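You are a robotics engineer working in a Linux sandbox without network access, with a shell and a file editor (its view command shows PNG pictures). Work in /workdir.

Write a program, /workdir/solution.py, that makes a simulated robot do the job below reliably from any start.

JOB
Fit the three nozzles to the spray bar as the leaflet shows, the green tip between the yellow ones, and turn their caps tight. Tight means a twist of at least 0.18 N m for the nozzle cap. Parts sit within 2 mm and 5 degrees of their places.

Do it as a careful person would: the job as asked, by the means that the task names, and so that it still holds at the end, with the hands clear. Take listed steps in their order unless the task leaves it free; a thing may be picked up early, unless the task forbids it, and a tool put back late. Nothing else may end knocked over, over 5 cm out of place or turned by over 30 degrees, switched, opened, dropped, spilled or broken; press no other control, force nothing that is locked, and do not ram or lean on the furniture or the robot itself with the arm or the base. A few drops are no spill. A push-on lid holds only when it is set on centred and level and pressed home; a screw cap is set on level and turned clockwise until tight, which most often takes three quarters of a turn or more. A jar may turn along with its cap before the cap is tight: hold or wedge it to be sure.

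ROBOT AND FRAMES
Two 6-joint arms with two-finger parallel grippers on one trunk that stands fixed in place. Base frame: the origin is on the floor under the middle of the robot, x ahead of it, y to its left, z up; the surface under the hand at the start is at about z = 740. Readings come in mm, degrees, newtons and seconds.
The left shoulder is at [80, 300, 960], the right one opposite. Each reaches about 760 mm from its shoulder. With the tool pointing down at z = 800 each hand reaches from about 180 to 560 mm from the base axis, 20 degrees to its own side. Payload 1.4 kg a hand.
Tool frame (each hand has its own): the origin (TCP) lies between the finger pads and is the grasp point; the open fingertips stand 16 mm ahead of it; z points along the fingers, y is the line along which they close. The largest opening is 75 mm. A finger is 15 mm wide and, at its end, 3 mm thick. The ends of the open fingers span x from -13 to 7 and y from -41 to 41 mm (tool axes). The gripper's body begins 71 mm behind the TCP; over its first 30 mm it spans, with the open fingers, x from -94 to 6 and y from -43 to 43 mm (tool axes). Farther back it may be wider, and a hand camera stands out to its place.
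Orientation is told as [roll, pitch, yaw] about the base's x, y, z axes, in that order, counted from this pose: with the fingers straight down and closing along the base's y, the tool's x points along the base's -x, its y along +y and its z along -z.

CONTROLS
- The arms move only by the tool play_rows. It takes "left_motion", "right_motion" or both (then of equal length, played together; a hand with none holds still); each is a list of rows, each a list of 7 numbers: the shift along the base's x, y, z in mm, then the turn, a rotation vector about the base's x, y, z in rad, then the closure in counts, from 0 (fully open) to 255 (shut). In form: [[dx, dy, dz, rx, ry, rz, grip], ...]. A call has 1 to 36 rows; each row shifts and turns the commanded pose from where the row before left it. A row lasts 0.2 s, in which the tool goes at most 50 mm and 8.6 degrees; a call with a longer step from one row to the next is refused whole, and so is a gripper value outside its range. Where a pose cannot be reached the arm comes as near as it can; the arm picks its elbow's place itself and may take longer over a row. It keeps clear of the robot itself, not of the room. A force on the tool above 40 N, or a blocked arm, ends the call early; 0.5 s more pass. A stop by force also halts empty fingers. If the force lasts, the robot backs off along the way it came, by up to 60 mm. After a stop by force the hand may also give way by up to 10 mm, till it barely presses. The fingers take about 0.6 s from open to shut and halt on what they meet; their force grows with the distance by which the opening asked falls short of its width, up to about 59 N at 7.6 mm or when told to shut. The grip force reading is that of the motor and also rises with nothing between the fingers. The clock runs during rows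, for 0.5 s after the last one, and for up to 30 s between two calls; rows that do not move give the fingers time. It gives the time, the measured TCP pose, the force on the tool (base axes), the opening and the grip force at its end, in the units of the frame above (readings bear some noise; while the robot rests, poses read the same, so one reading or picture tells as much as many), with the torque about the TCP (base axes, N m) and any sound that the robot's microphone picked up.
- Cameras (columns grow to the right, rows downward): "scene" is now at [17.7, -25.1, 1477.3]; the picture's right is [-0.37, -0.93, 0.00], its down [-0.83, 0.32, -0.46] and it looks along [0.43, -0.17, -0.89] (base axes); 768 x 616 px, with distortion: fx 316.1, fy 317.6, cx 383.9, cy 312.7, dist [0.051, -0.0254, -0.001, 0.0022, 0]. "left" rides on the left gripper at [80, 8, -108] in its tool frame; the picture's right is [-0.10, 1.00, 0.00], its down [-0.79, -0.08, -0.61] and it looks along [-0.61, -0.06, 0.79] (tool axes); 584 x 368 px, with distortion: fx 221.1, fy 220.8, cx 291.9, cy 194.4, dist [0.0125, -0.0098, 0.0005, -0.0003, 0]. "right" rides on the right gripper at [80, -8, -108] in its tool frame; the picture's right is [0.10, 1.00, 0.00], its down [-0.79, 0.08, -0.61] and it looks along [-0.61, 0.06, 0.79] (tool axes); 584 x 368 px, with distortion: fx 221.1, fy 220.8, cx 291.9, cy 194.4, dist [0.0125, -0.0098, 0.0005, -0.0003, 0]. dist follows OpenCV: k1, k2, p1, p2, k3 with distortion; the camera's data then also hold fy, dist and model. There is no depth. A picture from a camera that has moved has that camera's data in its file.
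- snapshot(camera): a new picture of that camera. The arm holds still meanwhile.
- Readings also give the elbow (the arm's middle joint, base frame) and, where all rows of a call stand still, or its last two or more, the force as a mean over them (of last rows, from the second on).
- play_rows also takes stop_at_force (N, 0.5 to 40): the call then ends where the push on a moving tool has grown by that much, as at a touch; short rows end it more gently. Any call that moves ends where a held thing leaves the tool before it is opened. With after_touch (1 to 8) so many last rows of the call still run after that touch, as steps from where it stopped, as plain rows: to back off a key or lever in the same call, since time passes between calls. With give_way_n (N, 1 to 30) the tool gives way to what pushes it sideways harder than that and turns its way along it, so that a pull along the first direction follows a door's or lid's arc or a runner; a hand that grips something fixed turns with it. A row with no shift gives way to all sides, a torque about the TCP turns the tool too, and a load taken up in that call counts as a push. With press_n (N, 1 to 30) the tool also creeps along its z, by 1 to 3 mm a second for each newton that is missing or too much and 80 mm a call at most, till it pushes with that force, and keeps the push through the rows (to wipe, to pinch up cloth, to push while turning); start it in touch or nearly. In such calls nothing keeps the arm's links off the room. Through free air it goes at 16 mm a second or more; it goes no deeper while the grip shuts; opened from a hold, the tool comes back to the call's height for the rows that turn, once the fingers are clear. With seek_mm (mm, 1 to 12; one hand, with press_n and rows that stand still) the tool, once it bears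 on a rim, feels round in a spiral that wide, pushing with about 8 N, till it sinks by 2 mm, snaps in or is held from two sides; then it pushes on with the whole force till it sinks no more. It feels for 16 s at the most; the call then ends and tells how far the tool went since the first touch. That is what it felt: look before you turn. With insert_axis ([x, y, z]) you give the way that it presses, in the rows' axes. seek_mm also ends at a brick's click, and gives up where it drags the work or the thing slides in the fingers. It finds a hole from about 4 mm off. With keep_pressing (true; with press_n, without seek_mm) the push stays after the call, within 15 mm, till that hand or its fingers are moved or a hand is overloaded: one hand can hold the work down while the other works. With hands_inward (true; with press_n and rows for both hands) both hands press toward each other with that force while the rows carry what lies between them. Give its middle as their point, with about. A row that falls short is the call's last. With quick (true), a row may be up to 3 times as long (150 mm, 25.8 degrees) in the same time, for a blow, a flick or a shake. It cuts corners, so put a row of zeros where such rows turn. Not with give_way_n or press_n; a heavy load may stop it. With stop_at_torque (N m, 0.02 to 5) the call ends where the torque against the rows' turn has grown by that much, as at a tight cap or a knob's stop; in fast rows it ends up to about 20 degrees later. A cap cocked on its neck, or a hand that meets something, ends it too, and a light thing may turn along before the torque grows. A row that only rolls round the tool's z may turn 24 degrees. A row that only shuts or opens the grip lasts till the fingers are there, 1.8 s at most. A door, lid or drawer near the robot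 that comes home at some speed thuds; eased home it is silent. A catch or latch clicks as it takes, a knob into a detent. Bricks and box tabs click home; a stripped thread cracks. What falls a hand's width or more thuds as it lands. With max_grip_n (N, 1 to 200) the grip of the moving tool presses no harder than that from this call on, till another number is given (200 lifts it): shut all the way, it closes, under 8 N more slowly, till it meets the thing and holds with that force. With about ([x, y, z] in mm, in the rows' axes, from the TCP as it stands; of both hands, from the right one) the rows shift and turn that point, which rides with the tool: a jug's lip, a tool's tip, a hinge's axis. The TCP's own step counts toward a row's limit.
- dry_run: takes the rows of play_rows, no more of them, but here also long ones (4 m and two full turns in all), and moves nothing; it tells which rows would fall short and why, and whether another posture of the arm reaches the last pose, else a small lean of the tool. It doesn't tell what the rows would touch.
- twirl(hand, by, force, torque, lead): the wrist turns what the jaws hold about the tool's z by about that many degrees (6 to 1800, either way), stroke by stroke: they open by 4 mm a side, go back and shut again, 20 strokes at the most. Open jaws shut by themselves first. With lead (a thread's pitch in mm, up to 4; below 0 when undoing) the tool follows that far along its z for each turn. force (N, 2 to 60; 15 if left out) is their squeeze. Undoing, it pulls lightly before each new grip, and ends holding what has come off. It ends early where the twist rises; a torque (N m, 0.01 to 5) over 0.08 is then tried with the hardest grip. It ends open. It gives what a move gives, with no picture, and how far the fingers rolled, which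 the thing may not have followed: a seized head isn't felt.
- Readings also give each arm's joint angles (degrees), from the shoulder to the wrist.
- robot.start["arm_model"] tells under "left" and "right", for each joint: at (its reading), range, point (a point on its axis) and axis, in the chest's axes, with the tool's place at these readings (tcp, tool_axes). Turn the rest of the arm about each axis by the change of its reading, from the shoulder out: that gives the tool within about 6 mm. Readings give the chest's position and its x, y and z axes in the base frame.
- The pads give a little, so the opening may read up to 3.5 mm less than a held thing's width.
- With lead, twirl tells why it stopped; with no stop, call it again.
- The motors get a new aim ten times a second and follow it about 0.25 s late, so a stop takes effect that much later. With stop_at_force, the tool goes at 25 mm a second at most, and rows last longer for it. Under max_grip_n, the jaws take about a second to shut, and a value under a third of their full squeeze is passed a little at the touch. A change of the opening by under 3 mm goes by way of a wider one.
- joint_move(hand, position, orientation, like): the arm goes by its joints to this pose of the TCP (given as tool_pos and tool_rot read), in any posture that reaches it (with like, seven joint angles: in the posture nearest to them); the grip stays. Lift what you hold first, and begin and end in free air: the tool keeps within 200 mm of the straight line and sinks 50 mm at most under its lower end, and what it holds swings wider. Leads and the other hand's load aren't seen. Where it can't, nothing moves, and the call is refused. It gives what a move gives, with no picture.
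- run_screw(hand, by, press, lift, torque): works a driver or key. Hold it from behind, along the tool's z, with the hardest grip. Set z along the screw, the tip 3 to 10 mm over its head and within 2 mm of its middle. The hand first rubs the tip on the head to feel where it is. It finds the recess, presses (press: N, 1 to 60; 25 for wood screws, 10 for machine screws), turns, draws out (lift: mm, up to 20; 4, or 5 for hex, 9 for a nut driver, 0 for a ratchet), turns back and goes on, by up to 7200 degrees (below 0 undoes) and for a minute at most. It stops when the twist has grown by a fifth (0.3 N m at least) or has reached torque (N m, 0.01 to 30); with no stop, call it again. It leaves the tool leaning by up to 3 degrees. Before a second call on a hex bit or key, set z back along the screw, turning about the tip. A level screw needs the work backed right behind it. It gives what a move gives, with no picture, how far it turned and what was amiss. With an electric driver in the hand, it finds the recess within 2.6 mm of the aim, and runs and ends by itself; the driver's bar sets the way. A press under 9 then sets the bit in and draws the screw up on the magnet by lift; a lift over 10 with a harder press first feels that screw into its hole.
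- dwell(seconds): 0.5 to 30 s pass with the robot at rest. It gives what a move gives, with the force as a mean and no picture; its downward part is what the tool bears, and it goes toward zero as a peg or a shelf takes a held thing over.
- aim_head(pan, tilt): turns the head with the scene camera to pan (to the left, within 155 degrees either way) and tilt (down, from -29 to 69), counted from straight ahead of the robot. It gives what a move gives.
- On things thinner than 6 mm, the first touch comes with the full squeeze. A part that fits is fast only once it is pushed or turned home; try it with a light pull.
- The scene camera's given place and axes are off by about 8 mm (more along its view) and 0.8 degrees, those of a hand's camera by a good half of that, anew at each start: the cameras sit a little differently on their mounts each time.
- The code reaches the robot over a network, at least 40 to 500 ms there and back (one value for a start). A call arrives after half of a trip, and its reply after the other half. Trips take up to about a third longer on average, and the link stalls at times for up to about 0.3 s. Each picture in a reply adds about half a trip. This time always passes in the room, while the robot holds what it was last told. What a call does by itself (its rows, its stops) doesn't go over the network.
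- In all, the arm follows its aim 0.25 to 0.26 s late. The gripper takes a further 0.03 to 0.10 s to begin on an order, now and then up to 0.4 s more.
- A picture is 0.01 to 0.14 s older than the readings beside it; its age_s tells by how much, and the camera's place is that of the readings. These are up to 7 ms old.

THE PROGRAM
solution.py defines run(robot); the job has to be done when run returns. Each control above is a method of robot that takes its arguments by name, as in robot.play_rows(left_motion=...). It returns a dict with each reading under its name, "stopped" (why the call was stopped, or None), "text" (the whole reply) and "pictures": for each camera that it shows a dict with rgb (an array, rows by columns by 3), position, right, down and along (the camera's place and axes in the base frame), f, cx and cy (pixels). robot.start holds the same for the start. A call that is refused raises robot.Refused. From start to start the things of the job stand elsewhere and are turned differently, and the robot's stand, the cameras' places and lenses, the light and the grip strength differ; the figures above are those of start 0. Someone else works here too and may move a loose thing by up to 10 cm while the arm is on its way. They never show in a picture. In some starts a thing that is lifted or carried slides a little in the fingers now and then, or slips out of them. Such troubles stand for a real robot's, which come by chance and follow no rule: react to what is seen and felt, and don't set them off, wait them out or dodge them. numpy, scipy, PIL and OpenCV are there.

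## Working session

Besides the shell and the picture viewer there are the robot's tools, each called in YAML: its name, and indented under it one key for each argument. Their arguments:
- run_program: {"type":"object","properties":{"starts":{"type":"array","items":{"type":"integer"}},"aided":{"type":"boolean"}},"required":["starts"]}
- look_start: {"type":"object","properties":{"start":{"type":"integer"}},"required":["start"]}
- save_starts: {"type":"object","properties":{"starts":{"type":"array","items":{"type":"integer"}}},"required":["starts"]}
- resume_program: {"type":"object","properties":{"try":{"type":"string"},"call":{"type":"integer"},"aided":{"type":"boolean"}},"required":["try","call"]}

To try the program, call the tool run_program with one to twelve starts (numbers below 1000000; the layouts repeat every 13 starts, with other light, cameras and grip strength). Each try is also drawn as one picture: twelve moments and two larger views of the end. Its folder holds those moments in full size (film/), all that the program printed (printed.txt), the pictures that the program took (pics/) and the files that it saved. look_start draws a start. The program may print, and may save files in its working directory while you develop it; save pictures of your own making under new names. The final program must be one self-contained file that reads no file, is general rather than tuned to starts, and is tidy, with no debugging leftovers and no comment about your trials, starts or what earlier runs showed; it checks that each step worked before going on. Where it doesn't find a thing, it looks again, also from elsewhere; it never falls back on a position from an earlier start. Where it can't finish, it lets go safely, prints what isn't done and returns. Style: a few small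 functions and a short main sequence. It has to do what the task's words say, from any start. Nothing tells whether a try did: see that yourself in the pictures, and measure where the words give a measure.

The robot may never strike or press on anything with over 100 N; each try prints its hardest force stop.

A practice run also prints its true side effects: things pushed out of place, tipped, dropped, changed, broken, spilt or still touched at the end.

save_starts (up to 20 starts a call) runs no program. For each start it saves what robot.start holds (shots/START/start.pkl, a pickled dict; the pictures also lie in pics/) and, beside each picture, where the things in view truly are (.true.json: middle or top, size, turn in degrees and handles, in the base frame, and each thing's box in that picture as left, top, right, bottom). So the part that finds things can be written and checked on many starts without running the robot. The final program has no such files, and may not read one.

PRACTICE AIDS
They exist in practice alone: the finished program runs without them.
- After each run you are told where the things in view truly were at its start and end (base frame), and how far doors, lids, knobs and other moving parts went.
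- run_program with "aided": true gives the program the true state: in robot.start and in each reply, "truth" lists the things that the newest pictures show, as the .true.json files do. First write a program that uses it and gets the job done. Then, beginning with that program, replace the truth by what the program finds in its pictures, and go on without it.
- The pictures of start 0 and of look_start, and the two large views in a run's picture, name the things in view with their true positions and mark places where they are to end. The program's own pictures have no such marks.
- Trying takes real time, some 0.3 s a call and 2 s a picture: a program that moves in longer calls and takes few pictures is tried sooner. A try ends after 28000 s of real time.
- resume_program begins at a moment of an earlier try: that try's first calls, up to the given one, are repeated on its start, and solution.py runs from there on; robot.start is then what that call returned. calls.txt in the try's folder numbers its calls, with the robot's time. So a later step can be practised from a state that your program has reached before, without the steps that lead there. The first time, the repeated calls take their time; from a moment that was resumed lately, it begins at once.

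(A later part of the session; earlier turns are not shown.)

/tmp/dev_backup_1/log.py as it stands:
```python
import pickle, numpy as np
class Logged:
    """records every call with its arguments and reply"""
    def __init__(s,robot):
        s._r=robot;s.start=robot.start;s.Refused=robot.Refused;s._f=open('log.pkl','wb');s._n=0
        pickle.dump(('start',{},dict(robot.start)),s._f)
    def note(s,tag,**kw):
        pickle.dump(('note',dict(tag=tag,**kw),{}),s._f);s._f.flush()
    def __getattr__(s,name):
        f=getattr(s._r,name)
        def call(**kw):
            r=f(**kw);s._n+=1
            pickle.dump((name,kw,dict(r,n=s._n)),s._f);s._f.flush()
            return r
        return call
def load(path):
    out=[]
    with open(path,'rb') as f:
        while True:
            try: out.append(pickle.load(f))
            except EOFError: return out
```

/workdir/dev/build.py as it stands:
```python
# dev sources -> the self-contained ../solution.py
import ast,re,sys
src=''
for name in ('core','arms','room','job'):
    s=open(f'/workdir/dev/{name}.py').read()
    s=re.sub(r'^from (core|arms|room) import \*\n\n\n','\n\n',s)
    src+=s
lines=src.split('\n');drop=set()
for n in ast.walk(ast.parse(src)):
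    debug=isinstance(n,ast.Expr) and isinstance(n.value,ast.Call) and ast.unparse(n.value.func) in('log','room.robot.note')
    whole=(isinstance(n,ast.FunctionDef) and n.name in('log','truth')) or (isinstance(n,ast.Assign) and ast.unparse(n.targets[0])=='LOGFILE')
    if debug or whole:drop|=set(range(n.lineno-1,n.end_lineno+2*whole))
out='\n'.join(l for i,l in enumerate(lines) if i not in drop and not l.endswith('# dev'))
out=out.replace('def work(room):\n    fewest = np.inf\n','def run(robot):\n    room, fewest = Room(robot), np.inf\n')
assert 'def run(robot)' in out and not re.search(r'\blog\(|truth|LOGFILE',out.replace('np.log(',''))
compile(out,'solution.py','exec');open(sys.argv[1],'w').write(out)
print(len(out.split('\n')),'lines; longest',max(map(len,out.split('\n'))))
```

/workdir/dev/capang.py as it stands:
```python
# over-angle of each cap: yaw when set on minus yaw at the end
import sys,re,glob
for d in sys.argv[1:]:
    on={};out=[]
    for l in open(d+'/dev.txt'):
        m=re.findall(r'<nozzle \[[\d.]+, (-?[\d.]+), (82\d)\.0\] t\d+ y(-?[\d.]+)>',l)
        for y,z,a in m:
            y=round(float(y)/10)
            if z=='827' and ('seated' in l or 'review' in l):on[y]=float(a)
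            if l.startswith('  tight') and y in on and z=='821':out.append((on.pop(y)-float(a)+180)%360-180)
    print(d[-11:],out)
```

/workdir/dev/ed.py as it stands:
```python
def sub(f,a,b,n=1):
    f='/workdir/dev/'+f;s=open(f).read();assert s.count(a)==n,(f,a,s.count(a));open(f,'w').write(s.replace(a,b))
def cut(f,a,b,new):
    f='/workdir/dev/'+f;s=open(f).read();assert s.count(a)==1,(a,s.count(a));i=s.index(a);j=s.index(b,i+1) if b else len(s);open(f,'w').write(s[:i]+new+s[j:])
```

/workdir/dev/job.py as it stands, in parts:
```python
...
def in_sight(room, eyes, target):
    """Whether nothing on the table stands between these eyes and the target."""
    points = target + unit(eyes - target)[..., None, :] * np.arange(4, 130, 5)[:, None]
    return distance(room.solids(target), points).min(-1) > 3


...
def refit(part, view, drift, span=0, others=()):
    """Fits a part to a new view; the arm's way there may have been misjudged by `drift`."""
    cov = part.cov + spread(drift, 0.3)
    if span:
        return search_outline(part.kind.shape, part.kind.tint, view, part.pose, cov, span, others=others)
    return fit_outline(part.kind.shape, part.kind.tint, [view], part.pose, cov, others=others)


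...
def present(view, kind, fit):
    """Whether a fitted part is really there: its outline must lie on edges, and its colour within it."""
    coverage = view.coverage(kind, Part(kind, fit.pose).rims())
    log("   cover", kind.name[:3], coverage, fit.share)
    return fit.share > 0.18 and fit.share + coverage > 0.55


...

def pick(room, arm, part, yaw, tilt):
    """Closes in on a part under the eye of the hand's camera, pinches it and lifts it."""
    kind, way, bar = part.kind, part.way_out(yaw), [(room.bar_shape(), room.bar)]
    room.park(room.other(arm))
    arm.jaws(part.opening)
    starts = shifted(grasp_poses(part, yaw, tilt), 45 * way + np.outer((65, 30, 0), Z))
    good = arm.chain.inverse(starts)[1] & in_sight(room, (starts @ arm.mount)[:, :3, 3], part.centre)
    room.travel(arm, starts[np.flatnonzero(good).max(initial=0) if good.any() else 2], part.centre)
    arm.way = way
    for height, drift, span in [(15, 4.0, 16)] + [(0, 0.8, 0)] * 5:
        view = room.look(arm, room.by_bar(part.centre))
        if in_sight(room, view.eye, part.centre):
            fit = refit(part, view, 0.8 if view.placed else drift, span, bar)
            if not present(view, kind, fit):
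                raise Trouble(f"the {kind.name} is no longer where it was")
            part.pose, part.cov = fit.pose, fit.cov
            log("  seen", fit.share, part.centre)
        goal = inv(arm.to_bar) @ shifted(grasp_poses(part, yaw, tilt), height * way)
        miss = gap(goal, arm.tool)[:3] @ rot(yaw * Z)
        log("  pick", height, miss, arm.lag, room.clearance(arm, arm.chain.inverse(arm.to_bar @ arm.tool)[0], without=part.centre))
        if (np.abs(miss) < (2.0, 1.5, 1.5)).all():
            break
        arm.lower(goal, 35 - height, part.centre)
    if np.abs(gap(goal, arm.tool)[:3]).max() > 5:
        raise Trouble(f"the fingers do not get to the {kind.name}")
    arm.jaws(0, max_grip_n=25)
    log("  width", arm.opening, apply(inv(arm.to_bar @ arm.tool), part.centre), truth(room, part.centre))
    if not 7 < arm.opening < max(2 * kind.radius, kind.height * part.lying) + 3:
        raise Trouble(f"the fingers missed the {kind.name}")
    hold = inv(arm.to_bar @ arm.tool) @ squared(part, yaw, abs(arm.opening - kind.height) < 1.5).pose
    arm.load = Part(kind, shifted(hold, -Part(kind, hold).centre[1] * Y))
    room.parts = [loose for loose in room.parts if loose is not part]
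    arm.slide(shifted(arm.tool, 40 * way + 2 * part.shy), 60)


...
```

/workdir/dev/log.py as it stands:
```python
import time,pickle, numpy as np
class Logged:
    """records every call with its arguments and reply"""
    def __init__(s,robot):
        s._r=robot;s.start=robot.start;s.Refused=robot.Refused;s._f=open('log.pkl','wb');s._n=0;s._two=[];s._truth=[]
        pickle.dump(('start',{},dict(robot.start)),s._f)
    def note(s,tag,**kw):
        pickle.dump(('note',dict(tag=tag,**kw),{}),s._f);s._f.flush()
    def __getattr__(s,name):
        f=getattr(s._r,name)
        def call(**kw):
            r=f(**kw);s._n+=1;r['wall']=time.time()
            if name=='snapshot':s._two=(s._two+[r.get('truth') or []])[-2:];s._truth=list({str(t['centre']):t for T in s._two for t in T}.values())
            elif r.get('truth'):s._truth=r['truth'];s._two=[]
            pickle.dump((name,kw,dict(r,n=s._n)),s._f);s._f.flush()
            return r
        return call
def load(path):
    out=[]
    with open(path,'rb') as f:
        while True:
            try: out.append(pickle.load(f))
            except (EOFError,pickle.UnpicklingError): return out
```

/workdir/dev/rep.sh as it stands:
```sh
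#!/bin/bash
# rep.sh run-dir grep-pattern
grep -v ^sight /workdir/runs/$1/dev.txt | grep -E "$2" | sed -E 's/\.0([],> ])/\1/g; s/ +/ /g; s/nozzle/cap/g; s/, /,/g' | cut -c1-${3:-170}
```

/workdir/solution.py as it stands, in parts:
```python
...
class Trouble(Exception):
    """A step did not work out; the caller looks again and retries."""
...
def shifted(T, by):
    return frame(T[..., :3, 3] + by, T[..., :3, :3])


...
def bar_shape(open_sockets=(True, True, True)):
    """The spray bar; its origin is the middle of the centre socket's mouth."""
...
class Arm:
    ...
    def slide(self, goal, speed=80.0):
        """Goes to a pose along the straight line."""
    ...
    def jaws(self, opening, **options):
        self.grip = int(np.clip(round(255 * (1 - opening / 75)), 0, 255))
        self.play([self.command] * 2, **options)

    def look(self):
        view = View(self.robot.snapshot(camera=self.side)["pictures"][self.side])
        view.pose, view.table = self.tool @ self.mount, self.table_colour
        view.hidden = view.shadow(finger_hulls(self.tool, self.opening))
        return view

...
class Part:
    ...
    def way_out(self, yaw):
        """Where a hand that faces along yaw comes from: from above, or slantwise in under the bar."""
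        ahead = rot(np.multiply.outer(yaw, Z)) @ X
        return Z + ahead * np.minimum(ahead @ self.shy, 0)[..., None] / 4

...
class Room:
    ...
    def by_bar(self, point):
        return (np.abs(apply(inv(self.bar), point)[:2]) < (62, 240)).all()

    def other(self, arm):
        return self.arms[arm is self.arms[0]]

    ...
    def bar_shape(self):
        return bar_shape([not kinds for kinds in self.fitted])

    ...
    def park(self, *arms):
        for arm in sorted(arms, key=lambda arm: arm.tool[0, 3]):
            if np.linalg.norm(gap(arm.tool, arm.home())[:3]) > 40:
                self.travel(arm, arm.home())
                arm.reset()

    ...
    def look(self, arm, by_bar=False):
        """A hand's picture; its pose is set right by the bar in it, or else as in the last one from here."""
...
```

View /workdir/z.png

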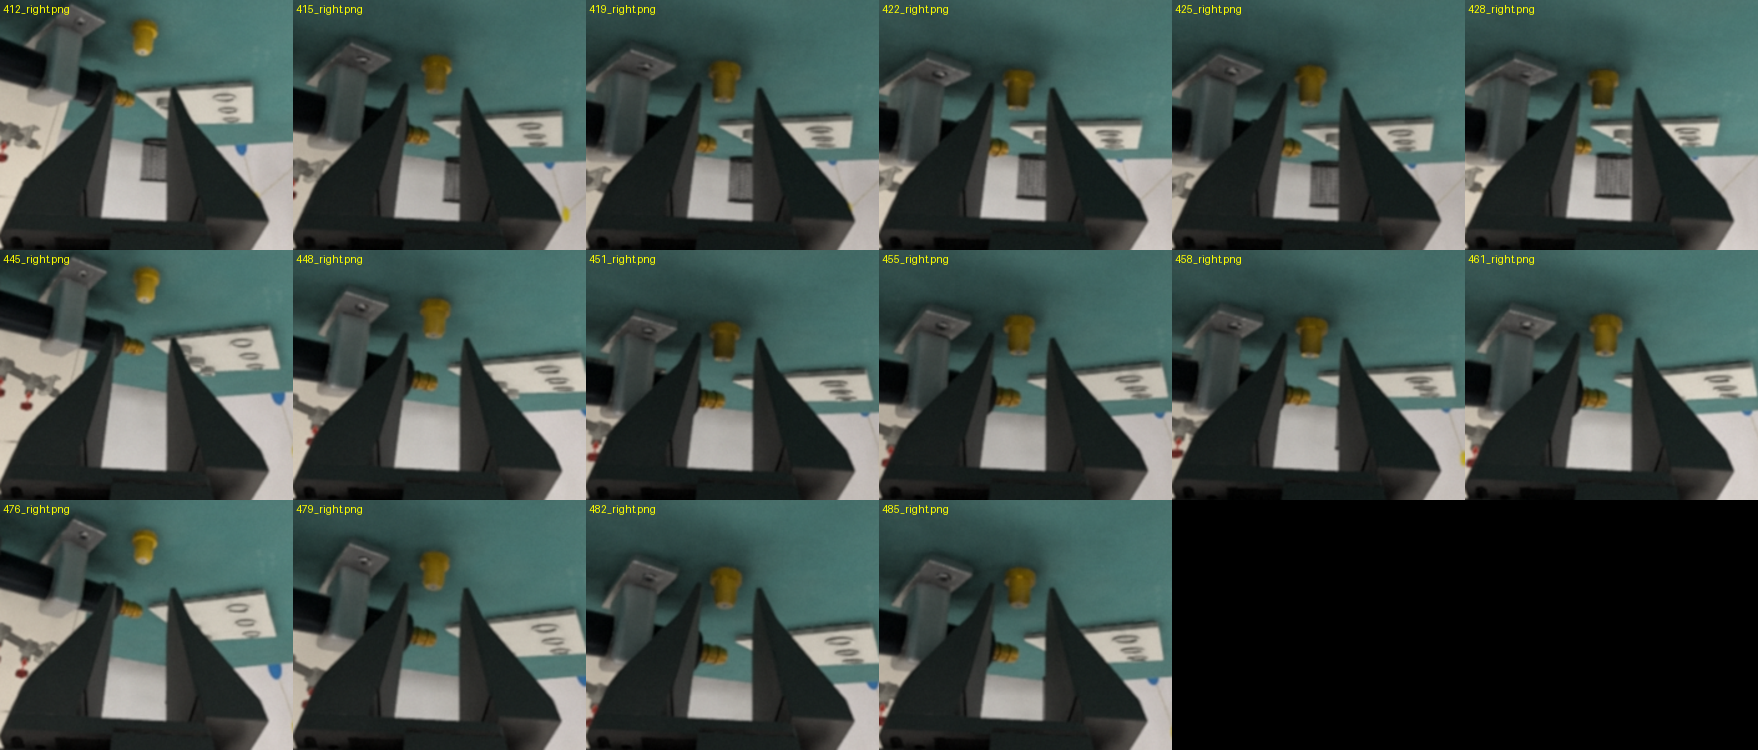

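```bash
cd /workdir/dev; for s in 118 121; do echo == $s; ./rep.sh 028_start$s "." 130 | grep -B14 "TROUBLE the yellow tip is no" | head -48; done; ./rep.sh 028_start117 "." 130 | grep -A22 "plan yellow tip \[486"
```

```text
== 118
 bar 0.81 25 [-6.31 4.46 0.27]
 bar 0.97 112 [-2.64 1.79 -2.06]
inspect yellow tip 0.95 [493.5 137.62 747.71] [0.01 0.01 1. ] <yellow [492,136,749] t0 y-103>
plan yellow tip [493.5 137.62 747.71] -> 2 1.25 right 45 40 True
 bar 0.79 45.62 [-0.31 2.33 0.15]
 cover yel 0.62 0.75
 seen 0.75 [493.57 136.57 748.13]
 pick 15 [ 13.84 3.2 -28.82] [0. 0. 0.] 36.86
 bar 0.81 28.3 [-10.17 -1.94 3.74]
 cover yel 0.58 0.92
 seen 0.92 [492.98 136.94 751.48]
 pick 0 [ 4.08 1.16 -11.6 ] [-0.86 -1.06 -0.61] 20.88
 bar 0.78 26.67 [-5.85 3.31 4.3 ]
 cover yel 0.29 0.02
TROUBLE the yellow tip is no longer where it was
--
 bar 0.88 61 [ 1.47 1.66 -0.43]
 cover yel 0.6 0.8
 seen 0.8 [492.83 136.83 748.96]
 pick 15 [ 14.01 2.7 -27.7 ] [0. 0. 0.] 40.88
 bar 0.88 43 [-4.68 2.59 2.45]
 cover yel 0.58 0.87
 seen 0.87 [495.11 134.61 748.65]
 pick 0 [ 9.78 1.15 -13.15] [-1.12 -1.6 -0.85] 22.88
 bar 0.89 32.05 [-8.97 -0.82 2.88]
 cover yel 0.57 0.77
 seen 0.77 [494.6 137.21 750.63]
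 pick 0 [-2.24 1.73 1.36] [-0.93 -2.21 -1.43] 11.47
 bar 0.89 31 [-8.99 4.57 3. ]
 cover yel 0.53 0.09
TROUBLE the yellow tip is no longer where it was
== 121
 tip 
 bar 0.96 279 [ 0.68 -1.18 -1.48]
 load 0.88 87 [ 0.95 2.18 29.15] [-0.65 0.38] moved [ 1.75 0.36 -0.07] <blue s [540,-208,866] t1 y-45>
 cover blu 0.48 0.88
 miss [ 1.46 -0.94 -0.14] <blue s [542,-213,844] t0 y-45>
 bar 0.92 253 [-0.53 0.8 -2.07]
 load 0.82 81 [ 2.37 -2.9 7.36] [-0.06 -0.05] moved [-0.03 0.06 -0.02] <blue s [542,-213,844] t0 y-45>
 cover blu 0.52 0.82
 miss [ 0.16 -0.22 -0.11] <blue s [540,-211,844] t0 y-45>
 down [ 0.29 -0.17 2.01] <blue s [540,-211,824] t1 y-45>
 bar 0.93 271 [-0.12 -0.34 -1.32]
 seat reach [8.76]
 seated <blue s [540,-210,806] t0 y-45>
== advance call 177 wall 362 cpu 35
TROUBLE the yellow tip is no longer where it was
plan yellow tip [486.06 3.61 750.44] -> 2 1.26 right 37.5 40 True
 bar 0.89 77 [-7.88 2.77 2.01]
 cover yel 0.6 0.8
 seen 0.8 [485.11 3.05 749.47]
 pick 15 [ 19.13 2.79 -28.98] [0. 0. 0.] 37.31
 bar 0.72 54.63 [-3.83 2.49 -0.63]
 cover yel 0.57 0.86
 seen 0.86 [485.67 0.78 750.28]
 pick 0 [ 3.22 -0.68 -12.69] [-0.09 -0.04 -0.4 ] 17.04
 bar 0.7 45 [-3.11 2.14 -1.55]
 cover yel 0.54 0.64
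 seen 0.64 [486.49 0.57 748.23]
 pick 0 [ 1.81 -0.68 0.9 ] [-0.38 -0.12 -0.73] 7.82
 width 11.2 [ 4.63 -2.35 13.51] <yellow [492,9,750] t1 y126>
== insert call 369 wall 725 cpu 75
stations 1.86 0 [ 498.67 -208.35 907.91]
 bar 0.86 92.06 [ 1.96 -3.96 0.4 ]
 tip 
 bar 0.98 230.68 [ 0.24 -1.45 0.65]
 load 0.74 56 [ 6.96 2.8 31.19] [-0.59 0.14] moved [ 5.17 -0.47 -1.6 ] <blue s [540,-311,806] t0 y107> <yellow [547,-307,864] t3 y
 cover yel 0.73 0.74
 miss [-0.17 0.48 -0.4 ] <blue s [540,-311,806] t0 y107> <yellow [541,-312,841] t2 y88>
 bar 0.94 212.54 [-1.14 0.78 -0.78]
```

```bash
cd /workdir/dev; cat > t18.py <<'EOF'
import glob,re,numpy as np,sys
num=lambda s:[float(v) for v in re.findall(r'-?\d+\.?\d*',s)]
R=[]
for f in sorted(sum((glob.glob(f'../runs/{b}_*/dev.txt') for b in sys.argv[1:]),[])):
    cur=None
    for l in open(f):
        if l.startswith('plan'):cur=dict(f=f[8:20],kind=l.split()[1],mets=[],G=[],n=0,ph='pick',pos=num(l.split('[')[1])[:2])
        if not cur:continue
        if cur['ph']=='pick':
            if l.startswith('   bar'):v=num(l);cur['mets'].append(v[1]);cur['G'].append(v[2:5])
            if l.startswith('  pick'):cur['n']+=1
            if l.startswith('  width'):cur['ph']='held'
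            if l.startswith('TROUBLE'):cur['moved']=np.nan;cur['why']=l[8:].strip();R.append(cur);cur=None
        elif l.startswith('   load'):
            cur['moved']=np.linalg.norm(num(l.split('moved')[1].split('<')[0]));R.append(cur);cur=None
def rep(name,S):
    if not S:return
    m=np.array([r['moved'] for r in S]);print(name,len(S),'lost',int(np.isnan(m).sum()),'moved',np.nanpercentile(m,[50,90,100]).round(1),'looks',np.mean([r['n'] for r in S]).round(1),
      'jump',np.round(np.median([np.linalg.norm(np.diff(r['G'],axis=0),axis=1).max() for r in S if len(r['G'])>1] or [0]),1))
rep('far',[r for r in R if not r['mets']])
for a,b in((0,40),(40,70),(70,120),(120,999)):rep(f'met {a}-{b}',[r for r in R if r['mets'] and a<=min(r['mets'])<b])
for r in R:
    if np.isnan(r['moved']) or r['moved']>4.5:print(r['f'],r['kind'],np.round(r['pos']),np.round(r['mets']),round(r['moved'],1),r.get('why','')[-30:])
EOF
python3 t18.py 020 021 028
```

```text
far 283 lost 9 moved [1.6 3.8 6.6] looks 3.2 jump 0.0
met 0-40 12 lost 3 moved [1.4 5.1 6. ] looks 3.2 jump 5.8
met 40-70 14 lost 1 moved [1.8 4.  5.4] looks 3.3 jump 1.6
met 70-120 33 lost 10 moved [1.7 5.2 8.5] looks 3.1 jump 2.1
met 120-999 4 lost 0 moved [1.  2.1 2.6] looks 3.2 jump 1.6
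020_start53/ yellow [469. 400.] [] 5.9 
020_start55/ blue [673.  19.] [] nan iner is no longer where it was
020_start55/ yellow [478. -20.] [114.  93.  88.] 8.5 
020_start56/ green [420. 329.] [] 6.0 
020_start57/ yellow [349. 184.] [] 5.9 
020_start60/ blue [517. -80.] [138. 104.] nan s in the way of the right hand
020_start63/ cap [484. -95.] [59. 30.] nan  cap is no longer where it was
020_start73/ blue [517. -80.] [123.  98.] nan s in the way of the right hand
020_start73/ blue [517. -80.] [106.  86.] nan s in the way of the right hand
020_start73/ blue [516. -77.] [108.  95.  86.  83.] nan iner is no longer where it was
020_start73/ blue [516. -77.] [103.  93.  72.] nan iner is no longer where it was
020_start73/ blue [516. -78.] [129.  95.  68.] nan iner is no longer where it was
020_start73/ blue [518. -78.] [112.  84.  91.] nan s in the way of the right hand
020_start73/ blue [517. -75.] [135. 100.] nan s in the way of the right hand
020_start73/ blue [518. -76.] [125.  89.  77.] nan iner is no longer where it was
020_start73/ blue [517. -75.] [109.  89.] nan s in the way of the right hand
020_start75/ green [419. -93.] [] 4.7 
021_start112 yellow [347.  -8.] [] 5.2 
021_start65/ green [ 432. -103.] [] 4.6 
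021_start65/ yellow [520.  28.] [] nan hand can get at the yellow tip
021_start65/ yellow [521.  28.] [] nan hand can get at the yellow tip
021_start65/ yellow [521.  28.] [] nan hand can get at the yellow tip
021_start65/ yellow [521.  28.] [] nan hand can get at the yellow tip
021_start65/ yellow [522.  29.] [] nan hand can get at the yellow tip
021_start65/ yellow [522.  29.] [] nan hand can get at the yellow tip
021_start66/ yellow [492. 138.] [59. 43. 32.] 4.9 
021_start68/ green [364. 168.] [] 6.6 
021_start68/ yellow [477. -20.] [105.  75.  70.  71.] 6.5 
021_start82/ green [421. 329.] [] 4.6 
028_start113 yellow [537. 331.] [] 5.6 
028_start114 green [426. -97.] [] 5.0 
028_start116 blue [550. 165.] [] nan o not get to the blue strainer
028_start117 green [556. 230.] [] 5.2 
028_start117 yellow [486.   4.] [77. 55. 45.] 5.4 
028_start117 cap [ 432. -440.] [] nan  cap is no longer where it was
028_start118 yellow [494. 138.] [46. 28. 27.] nan  tip is no longer where it was
028_start118 yellow [494. 136.] [61. 43. 32. 31.] nan  tip is no longer where it was
028_start118 yellow [491. 138.] [60. 39. 25.] 6.0 
028_start119 yellow [568. 317.] [] 5.1 
028_start120 blue [476. -61.] [138. 109.] nan iner is no longer where it was
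028_start120 blue [335.   1.] [] 4.5 
028_start120 green [362. 167.] [] 5.4 
028_start120 yellow [476. -21.] [108.  78.  78.  75.] 5.9 
028_start122 yellow [350. 184.] [] 5.6 
```

```bash
cd /workdir/dev; for f in core arms room job; do cp $f.py ${f}_v5.txt; done
cat > e.py <<'EOF'
from ed import *
sub('job.py','''    arm.way = way
    for height, drift, span in [(15, 4.0, 16)] + [(0, 0.8, 0)] * 5:
        view = room.look(arm, room.by_bar(part.centre))
        if in_sight(room, view.eye, part.centre):
            fit = refit(part, view, 0.8 if view.placed else drift, span, bar)
            if not present(view, kind, fit):
                raise Trouble(f"the {kind.name} is no longer where it was")
            part.pose, part.cov = fit.pose, fit.cov
''','''    arm.way, seen = way, False
    for height in (15, 0, 0, 0, 0, 0):
        view = room.look(arm, by_bar=room.by_bar(part.centre) and not seen)
        if in_sight(room, view.eye, part.centre):
            drift, span = (0.8, 0) if seen else (1.5 if view.placed else 4.0, 16)
            fit = refit(part, view, drift, span, bar)
            if not present(view, part.kind, fit):
                raise Trouble(f"the {part.kind.name} is no longer where it was")
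            part.pose, part.cov, seen = fit.pose, fit.cov, True
''')
sub('job.py','''def pick(room, arm, part, yaw, tilt):
    """Closes in on a part under the eye of the hand's camera, pinches it and lifts it."""
    kind, way, bar = part.kind, part.way_out(yaw), [(room.bar_shape(), room.bar)]
    room.park(room.other(arm))
    arm.jaws(part.opening)
''','''def close_in(room, arm, part, yaw, tilt):
    """Brings the open fingers round a part, going by the bar until the hand's camera has the part itself in view."""
    way, bar = part.way_out(yaw), [(room.bar_shape(), room.bar)]
''')
sub('job.py','''        raise Trouble(f"the fingers do not get to the {kind.name}")
    arm.jaws(0, max_grip_n=25)
''','''        raise Trouble(f"the fingers do not get to the {part.kind.name}")


def pick(room, arm, part, yaw, tilt):
    """Pinches a part and lifts it."""
    kind = part.kind
    room.park(room.other(arm))
    arm.jaws(part.opening)
    close_in(room, arm, part, yaw, tilt)
    arm.jaws(0, max_grip_n=25)
''')
sub('job.py','''    arm.slide(shifted(arm.tool, 40 * way + 2 * part.shy), 60)''','''    arm.slide(shifted(arm.tool, 40 * arm.way + 2 * part.shy), 60)''')
EOF
python3 e.py; sed -n '/^def close_in/,/^def set_down/p' job.py | grep -v "log("; python3 -c "import job"; cp wrapper.txt ../solution.py
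```

```text
def close_in(room, arm, part, yaw, tilt):
    """Brings the open fingers round a part, going by the bar until the hand's camera has the part itself in view."""
    way, bar = part.way_out(yaw), [(room.bar_shape(), room.bar)]
    starts = shifted(grasp_poses(part, yaw, tilt), 45 * way + np.outer((65, 30, 0), Z))
    good = arm.chain.inverse(starts)[1] & in_sight(room, (starts @ arm.mount)[:, :3, 3], part.centre)
    room.travel(arm, starts[np.flatnonzero(good).max(initial=0) if good.any() else 2], part.centre)
    arm.way, seen = way, False
    for height in (15, 0, 0, 0, 0, 0):
        view = room.look(arm, by_bar=room.by_bar(part.centre) and not seen)
        if in_sight(room, view.eye, part.centre):
            drift, span = (0.8, 0) if seen else (1.5 if view.placed else 4.0, 16)
            fit = refit(part, view, drift, span, bar)
            if not present(view, part.kind, fit):
                raise Trouble(f"the {part.kind.name} is no longer where it was")
            part.pose, part.cov, seen = fit.pose, fit.cov, True
        goal = inv(arm.to_bar) @ shifted(grasp_poses(part, yaw, tilt), height * way)
        miss = gap(goal, arm.tool)[:3] @ rot(yaw * Z)
        if (np.abs(miss) < (2.0, 1.5, 1.5)).all():
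            break
        arm.lower(goal, 35 - height, part.centre)
    if np.abs(gap(goal, arm.tool)[:3]).max() > 5:
        raise Trouble(f"the fingers do not get to the {part.kind.name}")


def pick(room, arm, part, yaw, tilt):
    """Pinches a part and lifts it."""
    kind = part.kind
    room.park(room.other(arm))
    arm.jaws(part.opening)
    close_in(room, arm, part, yaw, tilt)
    arm.jaws(0, max_grip_n=25)
    if not 7 < arm.opening < max(2 * kind.radius, kind.height * part.lying) + 3:
        raise Trouble(f"the fingers missed the {kind.name}")
    hold = inv(arm.to_bar @ arm.tool) @ squared(part, yaw, abs(arm.opening - kind.height) < 1.5).pose
    arm.load = Part(kind, shifted(hold, -Part(kind, hold).centre[1] * Y))
    room.parts = [loose for loose in room.parts if loose is not part]
    arm.slide(shifted(arm.tool, 40 * arm.way + 2 * part.shy), 60)


def set_down(room, arm, fitter):
```

run_program:
  starts: [4004,118,209,313,117,120,121,122,123,73,60,68]
  aided: true

```text
start 4004: the program ran to its end; ended at 1334 s after 666 calls; force stops 0; side effects: none; picture: runs/034_start4004/film.png
truly, at the start (base frame, mm): blue strainer middle [463.0, -225.0, 753.0], turned 108.0 degrees; yellow nozzle tip middle [541.0, 189.0, 757.0], turned -117.0 degrees; blue strainer middle [420.0, 83.0, 753.0], turned -30.0 degrees; green nozzle tip middle [564.0, 233.0, 757.0], turned -117.0 degrees; blue strainer middle [508.0, -155.0, 753.0], turned 126.0 degrees; yellow nozzle tip middle [492.0, 7.0, 749.0], turned 126.0 degrees; nozzle cap middle [428.0, -500.0, 748.0], turned 152.0 degrees; nozzle cap middle [443.0, -436.0, 748.0], turned -113.0 degrees; nozzle cap middle [619.0, -462.0, 748.0], turned -97.0 degrees; nozzle parts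 holder middle [570.0, 174.0, 749.0], turned -117.0 degrees
truly, at the end (base frame, mm): yellow nozzle tip middle [540.0, -90.0, 829.0], turned -139.0 degrees; green nozzle tip middle [540.0, -200.0, 829.0], turned -154.0 degrees; yellow nozzle tip middle [540.0, -310.0, 829.0], turned 89.0 degrees; nozzle cap middle [540.0, -310.0, 821.0], turned 155.0 degrees; nozzle cap middle [540.0, -90.0, 821.0], turned -91.0 degrees; nozzle cap middle [540.0, -200.0, 821.0], turned -89.0 degrees
Setback: the green tip does not sit in its socket
All three nozzles are fitted and tight.

start 118: the program ran to its end; ended at 1318 s after 697 calls; force stops 0; side effects: none; picture: runs/034_start118/film.png
truly, at the start (base frame, mm): blue strainer middle [689.0, 301.0, 753.0], turned 129.0 degrees; yellow nozzle tip middle [461.0, 157.0, 747.0], turned -179.0 degrees; blue strainer middle [380.0, 144.0, 753.0], turned 99.0 degrees; green nozzle tip middle [458.0, 305.0, 757.0], turned -92.0 degrees; blue strainer middle [359.0, -10.0, 753.0], turned -107.0 degrees; yellow nozzle tip middle [492.0, 136.0, 749.0], turned -103.0 degrees; nozzle cap middle [371.0, -334.0, 748.0], turned -83.0 degrees; nozzle cap middle [511.0, -586.0, 748.0], turned 126.0 degrees; nozzle cap middle [458.0, -293.0, 748.0], turned 6.0 degrees; nozzle parts holder middle [488.0, 254.0, 749.0], turned -92.0 degrees
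truly, at the end (base frame, mm): yellow nozzle tip middle [540.0, 10.0, 829.0], turned -136.0 degrees; green nozzle tip middle [540.0, -100.0, 829.0], turned -130.0 degrees; yellow nozzle tip middle [541.0, -210.0, 829.0], turned -142.0 degrees; nozzle cap middle [540.0, -100.0, 821.0], turned -76.0 degrees; nozzle cap middle [540.0, -210.0, 821.0], turned 139.0 degrees; nozzle cap middle [540.0, 10.0, 821.0], turned 10.0 degrees; nozzle parts holder middle [488.0, 254.0, 749.0], turned -92.0 degrees
All three nozzles are fitted and tight.

start 209: the program ran to its end; ended at 1347 s after 726 calls; force stops 0; side effects: none; picture: runs/034_start209/film.png
truly, at the start (base frame, mm): blue strainer middle [689.0, 301.0, 753.0], turned 129.0 degrees; yellow nozzle tip middle [461.0, 157.0, 747.0], turned -179.0 degrees; blue strainer middle [380.0, 144.0, 753.0], turned 99.0 degrees; green nozzle tip middle [458.0, 305.0, 757.0], turned -92.0 degrees; blue strainer middle [359.0, -10.0, 753.0], turned -107.0 degrees; yellow nozzle tip middle [492.0, 136.0, 749.0], turned -103.0 degrees; nozzle cap middle [371.0, -334.0, 748.0], turned -83.0 degrees; nozzle cap middle [511.0, -586.0, 748.0], turned 126.0 degrees; nozzle cap middle [458.0, -293.0, 748.0], turned 6.0 degrees; nozzle parts holder middle [488.0, 254.0, 749.0], turned -92.0 degrees
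truly, at the end (base frame, mm): yellow nozzle tip middle [540.0, 10.0, 829.0], turned -127.0 degrees; green nozzle tip middle [540.0, -100.0, 829.0], turned -130.0 degrees; yellow nozzle tip middle [540.0, -211.0, 829.0], turned -143.0 degrees; nozzle cap middle [540.0, -100.0, 821.0], turned -75.0 degrees; nozzle cap middle [540.0, -210.0, 821.0], turned 138.0 degrees; nozzle cap middle [540.0, 10.0, 821.0], turned 17.0 degrees; nozzle parts holder middle [487.0, 254.0, 749.0], turned -92.0 degrees
All three nozzles are fitted and tight.

start 313: the program ran to its end; ended at 1392 s after 675 calls; force stops 0; side effects: none; picture: runs/034_start313/film.png
truly, at the start (base frame, mm): blue strainer middle [689.0, 301.0, 753.0], turned 129.0 degrees; yellow nozzle tip middle [461.0, 157.0, 747.0], turned -179.0 degrees; blue strainer middle [380.0, 144.0, 753.0], turned 99.0 degrees; green nozzle tip middle [458.0, 305.0, 757.0], turned -92.0 degrees; blue strainer middle [359.0, -10.0, 753.0], turned -107.0 degrees; yellow nozzle tip middle [492.0, 136.0, 749.0], turned -103.0 degrees; nozzle cap middle [371.0, -334.0, 748.0], turned -83.0 degrees; nozzle cap middle [511.0, -586.0, 748.0], turned 126.0 degrees; nozzle cap middle [458.0, -293.0, 748.0], turned 6.0 degrees; nozzle parts holder middle [488.0, 254.0, 749.0], turned -92.0 degrees
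truly, at the end (base frame, mm): yellow nozzle tip middle [540.0, 10.0, 829.0], turned 71.0 degrees; green nozzle tip middle [540.0, -100.0, 829.0], turned -131.0 degrees; yellow nozzle tip middle [540.0, -210.0, 829.0], turned -135.0 degrees; nozzle cap middle [540.0, -100.0, 821.0], turned -73.0 degrees; nozzle cap middle [540.0, -210.0, 821.0], turned 146.0 degrees; nozzle cap middle [540.0, 10.0, 821.0], turned 11.0 degrees; nozzle parts holder middle [488.0, 254.0, 749.0], turned -92.0 degrees
All three nozzles are fitted and tight.

start 117: the program ran to its end; ended at 1285 s after 665 calls; force stops 0; side effects: none; picture: runs/034_start117/film.png
truly, at the start (base frame, mm): blue strainer middle [463.0, -225.0, 753.0], turned 108.0 degrees; yellow nozzle tip middle [541.0, 189.0, 757.0], turned -117.0 degrees; blue strainer middle [420.0, 83.0, 753.0], turned -30.0 degrees; green nozzle tip middle [564.0, 233.0, 757.0], turned -117.0 degrees; blue strainer middle [508.0, -155.0, 753.0], turned 126.0 degrees; yellow nozzle tip middle [492.0, 7.0, 749.0], turned 126.0 degrees; nozzle cap middle [428.0, -500.0, 748.0], turned 152.0 degrees; nozzle cap middle [443.0, -436.0, 748.0], turned -113.0 degrees; nozzle cap middle [619.0, -462.0, 748.0], turned -97.0 degrees; nozzle parts holder middle [570.0, 174.0, 749.0], turned -117.0 degrees
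truly, at the end (base frame, mm): yellow nozzle tip middle [540.0, -90.0, 829.0], turned -140.0 degrees; green nozzle tip middle [540.0, -200.0, 829.0], turned -171.0 degrees; yellow nozzle tip middle [540.0, -310.0, 829.0], turned 90.0 degrees; nozzle cap middle [540.0, -310.0, 821.0], turned 154.0 degrees; nozzle cap middle [540.0, -90.0, 821.0], turned -70.0 degrees; nozzle cap middle [540.0, -200.0, 821.0], turned -91.0 degrees
Setback: the fingers missed the green tip
All three nozzles are fitted and tight.

start 120: the program ran to its end; ended at 1269 s after 667 calls; force stops 0; side effects: none; picture: runs/034_start120/film.png
truly, at the start (base frame, mm): blue strainer middle [491.0, -55.0, 753.0], turned 43.0 degrees; yellow nozzle tip middle [562.0, 206.0, 757.0], turned -93.0 degrees; blue strainer middle [686.0, 26.0, 753.0], turned -42.0 degrees; green nozzle tip middle [379.0, 170.0, 749.0], turned -147.0 degrees; blue strainer middle [474.0, -132.0, 753.0], turned -155.0 degrees; yellow nozzle tip middle [493.0, -15.0, 749.0], turned -91.0 degrees; nozzle cap middle [397.0, -440.0, 748.0], turned -97.0 degrees; nozzle cap middle [609.0, -596.0, 748.0], turned -124.0 degrees; nozzle cap middle [458.0, -362.0, 748.0], turned 81.0 degrees; nozzle parts holder middle [594.0, 204.0, 749.0], turned -93.0 degrees; spray bar leaflet middle [710.0, -286.0, 873.0], turned -82.0 degrees
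truly, at the end (base frame, mm): yellow nozzle tip middle [540.0, -40.0, 829.0], turned -116.0 degrees; green nozzle tip middle [540.0, -150.0, 829.0], turned 174.0 degrees; yellow nozzle tip middle [540.0, -260.0, 829.0], turned -105.0 degrees; nozzle cap middle [540.0, -150.0, 821.0], turned -83.0 degrees; nozzle cap middle [540.0, -260.0, 821.0], turned -112.0 degrees; nozzle cap middle [540.0, -40.0, 821.0], turned 93.0 degrees
Setback: the cap is no longer where it was
Setback: the cap is no longer where it was
All three nozzles are fitted and tight.

start 121: the program ran to its end; ended at 1296 s after 658 calls; force stops 0; side effects: none; picture: runs/034_start121/film.png
truly, at the start (base frame, mm): blue strainer middle [627.0, 8.0, 753.0], turned 45.0 degrees; yellow nozzle tip middle [353.0, 98.0, 757.0], turned -155.0 degrees; blue strainer middle [512.0, 285.0, 753.0], turned -42.0 degrees; green nozzle tip middle [414.0, 331.0, 749.0], turned -85.0 degrees; blue strainer middle [580.0, -37.0, 753.0], turned -22.0 degrees; yellow nozzle tip middle [360.0, 45.0, 757.0], turned -10.0 degrees; nozzle cap middle [429.0, -427.0, 748.0], turned 22.0 degrees; nozzle cap middle [369.0, -491.0, 748.0], turned 12.0 degrees; nozzle cap middle [532.0, -402.0, 748.0], turned -95.0 degrees; nozzle parts holder middle [372.0, 124.0, 749.0], turned -74.0 degrees
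truly, at the end (base frame, mm): yellow nozzle tip middle [540.0, 10.0, 829.0], turned -179.0 degrees; green nozzle tip middle [540.0, -100.0, 829.0], turned -125.0 degrees; yellow nozzle tip middle [540.0, -210.0, 829.0], turned -50.0 degrees; nozzle cap middle [540.0, 10.0, 821.0], turned 54.0 degrees; nozzle cap middle [540.0, -210.0, 821.0], turned 22.0 degrees; nozzle cap middle [540.0, -100.0, 821.0], turned -65.0 degrees
Setback: the cap is no longer where it was
All three nozzles are fitted and tight.

start 122: the program ran to its end; ended at 1207 s after 674 calls; force stops 0; side effects: none; picture: runs/034_start122/film.png
truly, at the start (base frame, mm): blue strainer middle [507.0, 160.0, 759.0], turned -177.0 degrees; yellow nozzle tip middle [362.0, 246.0, 757.0], turned -87.0 degrees; blue strainer middle [400.0, 111.0, 753.0], turned 164.0 degrees; green nozzle tip middle [363.0, 444.0, 749.0], turned 89.0 degrees; blue strainer middle [506.0, 47.0, 753.0], turned -171.0 degrees; yellow nozzle tip middle [349.0, 186.0, 759.0], turned 60.0 degrees; nozzle cap middle [377.0, -248.0, 748.0], turned -15.0 degrees; nozzle cap middle [385.0, -381.0, 748.0], turned 27.0 degrees; nozzle cap middle [452.0, -195.0, 748.0], turned 18.0 degrees; nozzle parts holder middle [394.0, 248.0, 749.0], turned -87.0 degrees; spray bar leaflet middle [715.0, -102.0, 873.0], turned -84.0 degrees
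truly, at the end (base frame, mm): yellow nozzle tip middle [540.0, 110.0, 829.0], turned -106.0 degrees; green nozzle tip middle [540.0, 0.0, 829.0], turned 38.0 degrees; yellow nozzle tip middle [540.0, -110.0, 829.0], turned 21.0 degrees; nozzle cap middle [540.0, 0.0, 821.0], turned -7.0 degrees; nozzle cap middle [540.0, -110.0, 821.0], turned 39.0 degrees; nozzle cap middle [540.0, 110.0, 821.0], turned 20.0 degrees; nozzle parts holder middle [394.0, 248.0, 749.0], turned -87.0 degrees
All three nozzles are fitted and tight.

start 123: the program ran to its end; ended at 1417 s after 676 calls; force stops 0; side effects: none; picture: runs/034_start123/film.png
truly, at the start (base frame, mm): blue strainer middle [502.0, -27.0, 753.0], turned -96.0 degrees; yellow nozzle tip middle [536.0, 252.0, 757.0], turned -99.0 degrees; blue strainer middle [453.0, -155.0, 753.0], turned -83.0 degrees; green nozzle tip middle [382.0, 313.0, 749.0], turned 74.0 degrees; blue strainer middle [454.0, 277.0, 753.0], turned 95.0 degrees; yellow nozzle tip middle [331.0, 74.0, 749.0], turned -35.0 degrees; nozzle cap middle [369.0, -235.0, 748.0], turned -18.0 degrees; nozzle cap middle [631.0, -482.0, 748.0], turned 8.0 degrees; nozzle cap middle [623.0, -256.0, 748.0], turned -31.0 degrees; nozzle parts holder middle [568.0, 247.0, 749.0], turned -99.0 degrees
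truly, at the end (base frame, mm): yellow nozzle tip middle [540.0, 9.0, 829.0], turned -122.0 degrees; green nozzle tip middle [540.0, -100.0, 829.0], turned 35.0 degrees; yellow nozzle tip middle [540.0, -210.0, 829.0], turned -81.0 degrees; nozzle cap middle [540.0, 10.0, 821.0], turned -12.0 degrees; nozzle cap middle [540.0, -210.0, 821.0], turned 6.0 degrees; nozzle cap middle [540.0, -100.0, 821.0], turned -59.0 degrees
All three nozzles are fitted and tight.

start 73: the program ran to its end; ended at 1222 s after 675 calls; force stops 0; side effects: none; picture: runs/034_start73/film.png
truly, at the start (base frame, mm): blue strainer middle [380.0, 6.0, 753.0], turned 0.0 degrees; yellow nozzle tip middle [463.0, 185.0, 757.0], turned -90.0 degrees; blue strainer middle [472.0, -112.0, 753.0], turned -83.0 degrees; green nozzle tip middle [474.0, 322.0, 749.0], turned -33.0 degrees; blue strainer middle [511.0, -74.0, 753.0], turned 28.0 degrees; yellow nozzle tip middle [343.0, -2.0, 749.0], turned -65.0 degrees; nozzle cap middle [497.0, -350.0, 748.0], turned -114.0 degrees; nozzle cap middle [481.0, -543.0, 748.0], turned 155.0 degrees; nozzle cap middle [550.0, -428.0, 748.0], turned -108.0 degrees; nozzle parts holder middle [495.0, 185.0, 749.0], turned -90.0 degrees
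truly, at the end (base frame, mm): yellow nozzle tip middle [540.0, -40.0, 829.0], turned -113.0 degrees; green nozzle tip middle [540.0, -150.0, 829.0], turned -79.0 degrees; yellow nozzle tip middle [540.0, -260.0, 829.0], turned -103.0 degrees; nozzle cap middle [540.0, -40.0, 821.0], turned -163.0 degrees; nozzle cap middle [540.0, -260.0, 821.0], turned 164.0 degrees; nozzle cap middle [540.0, -150.0, 821.0], turned -107.0 degrees
All three nozzles are fitted and tight.

start 60: the program ran to its end; ended at 1272 s after 655 calls; force stops 0; side effects: none; picture: runs/034_start60/film.png
truly, at the start (base frame, mm): blue strainer middle [380.0, 6.0, 753.0], turned 0.0 degrees; yellow nozzle tip middle [463.0, 185.0, 757.0], turned -90.0 degrees; blue strainer middle [472.0, -112.0, 753.0], turned -83.0 degrees; green nozzle tip middle [474.0, 322.0, 749.0], turned -33.0 degrees; blue strainer middle [511.0, -74.0, 753.0], turned 28.0 degrees; yellow nozzle tip middle [343.0, -2.0, 749.0], turned -65.0 degrees; nozzle cap middle [497.0, -350.0, 748.0], turned -114.0 degrees; nozzle cap middle [481.0, -543.0, 748.0], turned 155.0 degrees; nozzle cap middle [550.0, -428.0, 748.0], turned -108.0 degrees; nozzle parts holder middle [495.0, 185.0, 749.0], turned -90.0 degrees
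truly, at the end (base frame, mm): yellow nozzle tip middle [539.0, -40.0, 829.0], turned -115.0 degrees; green nozzle tip middle [541.0, -150.0, 829.0], turned -79.0 degrees; yellow nozzle tip middle [540.0, -260.0, 829.0], turned -104.0 degrees; nozzle cap middle [540.0, -40.0, 821.0], turned -143.0 degrees; nozzle cap middle [540.0, -260.0, 821.0], turned 157.0 degrees; nozzle cap middle [540.0, -150.0, 821.0], turned -107.0 degrees
All three nozzles are fitted and tight.

start 68: the program ran to its end; ended at 1145 s after 629 calls; force stops 0; side effects: none; picture: runs/034_start68/film.png
truly, at the start (base frame, mm): blue strainer middle [491.0, -55.0, 753.0], turned 43.0 degrees; yellow nozzle tip middle [562.0, 206.0, 757.0], turned -93.0 degrees; blue strainer middle [686.0, 26.0, 753.0], turned -42.0 degrees; green nozzle tip middle [379.0, 170.0, 749.0], turned -147.0 degrees; blue strainer middle [474.0, -132.0, 753.0], turned -155.0 degrees; yellow nozzle tip middle [493.0, -15.0, 749.0], turned -91.0 degrees; nozzle cap middle [397.0, -440.0, 748.0], turned -97.0 degrees; nozzle cap middle [609.0, -596.0, 748.0], turned -124.0 degrees; nozzle cap middle [458.0, -362.0, 748.0], turned 81.0 degrees; nozzle parts holder middle [594.0, 204.0, 749.0], turned -93.0 degrees; spray bar leaflet middle [710.0, -286.0, 873.0], turned -82.0 degrees
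truly, at the end (base frame, mm): yellow nozzle tip middle [540.0, -40.0, 829.0], turned -116.0 degrees; green nozzle tip middle [540.0, -150.0, 829.0], turned 175.0 degrees; yellow nozzle tip middle [540.0, -260.0, 829.0], turned -105.0 degrees; nozzle cap middle [540.0, -150.0, 821.0], turned -82.0 degrees; nozzle cap middle [540.0, -260.0, 821.0], turned -112.0 degrees; nozzle cap middle [540.0, -40.0, 821.0], turned 97.0 degrees
All three nozzles are fitted and tight.
```

```bash
cd /workdir/dev; python3 t18.py 034; python3 capang.py ../runs/034_* | tr '\n' ' '; echo; ./rep.sh 034_start4004 "." 150 | grep -B22 -A8 "TROUBLE the green" | grep -v "cover\|^ bar"; echo; ./rep.sh 034_start117 "." 150 | grep -B18 -A1 "TROUBLE the fing" | grep -v "cover"; python3 moved.py ../runs/034_start120 ../runs/034_start121
```

```text
far 90 lost 1 moved [1.5 3.3 5.5] looks 3.3 jump 0.0
met 0-40 1 lost 0 moved [2.3 2.3 2.3] looks 6.0 jump 0.0
met 40-70 5 lost 0 moved [2.4 3.  3.1] looks 3.8 jump 1.0
met 70-120 4 lost 0 moved [1.6 2.  2.1] looks 3.0 jump 0.0
met 120-999 9 lost 0 moved [1.6 2.5 2.9] looks 3.4 jump 0.0
034_start117 green [557. 232.] [] 4.7 
034_start120 green [363. 168.] [] 5.0 
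034_start120 cap [ 636. -675.] [] nan  cap is no longer where it was
034_start122 green [363. 441.] [] 5.0 
034_start400 yellow [538. 186.] [] 5.5 
034_start400 green [557. 230.] [] 4.7 
34_start117 [25.0, 27.0, 28.0] 34_start118 [27.0, 23.0, 26.0] 34_start120 [25.0, 23.0, 30.0] 34_start121 [21.0, 25.0, 27.0] 34_start122 [28.0, 24.0, 25.0] 34_start123 [25.0, 27.0, 25.0] 34_start209 [20.0, 22.0, 27.0] 34_start313 [26.0, 20.0, 26.0] 4_start4004 [24.0, 23.0, 27.0] 034_start60 [22.0, 21.0, 29.0] 034_start68 [23.0, 20.0, 18.0] 034_start73 [25.0, 22.0, 25.0] 
 tip 
 load 0.74 69 [-3.14 3.53 35.43] [-1.24 -0.1 ] moved [-3.13 3.53 -0.14] <green [537,-197,869] t1 y-154> <blue s [540,-200,806] t0 y135>
 miss [-1.21 -0.18 -0.81] <green [537,-202,840] t1 y-154> <blue s [540,-200,806] t0 y135>
 load 0.75 68 [-2.86 -1.82 6.05] [-0.08 -0.15] moved [ 0.42 -0.65 -0.13] <green [537,-202,840] t1 y-154> <blue s [540,-200,806] t0 y135>
 miss [ 0.63 -0.46 0.83] <green [540,-201,842] t0 y-154> <blue s [540,-200,806] t0 y135>
 down [0.87 0.1 6.03] <green [541,-200,833] t0 y-154> <blue s [540,-200,806] t0 y135>
 load 0.6 48 [-1.11 2.02 7.66] [ 0.51 -0.57] moved [ 0.79 -0.59 -0.19] <green [538,-197,842] t1 y-154> <blue s [540,-200,806] t0 y135>
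 miss [ 0.5 -0.36 3.8 ] <green [539,-200,842] t0 y-153> <blue s [540,-200,806] t0 y135>
 load 0.54 49 [-0.1 -0.86 7.56] [-0.15 0.11] moved [-0.14 -0.27 -0.14] <green [539,-200,841] t0 y-153> <blue s [540,-200,806] t0 y135>
 miss [-0.21 0.16 -0.74] <green [539,-199,841] t0 y-154> <blue s [540,-200,806] t0 y135>
 down [ 0.43 -1.29 3.02] <green [540,-201,829] t0 y-153> <blue s [540,-200,806] t0 y135>
 seat fit 0.54 51.07 [ 1.65 -2.39 -2.99] [ 0.91 -2.7 ]
TROUBLE the green tip does not sit in its socket
== review call 290 wall 813 cpu 50
 seat fit 0.83 91.7 [ 0.26 -0.42 -1.69] [0.86 0.37]
review green tip 1 2 <green [540,-201,829] t0 y-153>
== advance call 301 wall 847 cpu 53

 seat fit 0.69 72.35 [ 1.87 -1.05 -2.84] [ 1.91 -2.76]
 seated <yellow [541,-90,829] t0 y-139>
== advance call 231 wall 651 cpu 42
inspect green tip 0.88 [554.99 230.16 757.84] [0.03 0.01 1. ] <green [564,233,757] t0 y-117>
plan green tip [554.99 230.16 757.84] -> 1 3.28 left -7.5 55 True
 seen 0.79 [556.09 232.76 758.2 ]
 pick 15 [ 1.54 4.25 -26.22] [0. 0. 0.] 52.04
 seen 0.67 [558.06 232.61 757.64]
 pick 0 [ 1.08 1.28 -16.08] [ 0.57 -0.97 0.4 ] 25.09
 seen 0.54 [558.72 232.51 758.49]
 pick 0 [ 3.06 -0.76 3.16] [-1.12 -0.18 -1.34] 8.0
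 seen 0.57 [559.28 232.31 758.72]
 pick 0 [-1.06 -0.08 -0.9 ] [ 0.1 -0.38 -0.49] 11.76
 width 0 [12.03 -1.08 9.24] <green [563,234,757] t0 y-117>
TROUBLE the fingers missed the green tip
34_start120 413:nozzle [[609,-596,748]]>[657,-661,748] t0
34_start121 326:nozzle [[532,-402,748]]>[523,-456,748] t0
```

```bash
cd /workdir/dev; python3 build.py ../solution.py; cd ..; python3 -c "import solution"; cp solution.py dev/final_035.txt; diff solution.py dev/final_033.txt | grep -c '^[<>]'
```

```text
1624 lines; longest 120
35
```

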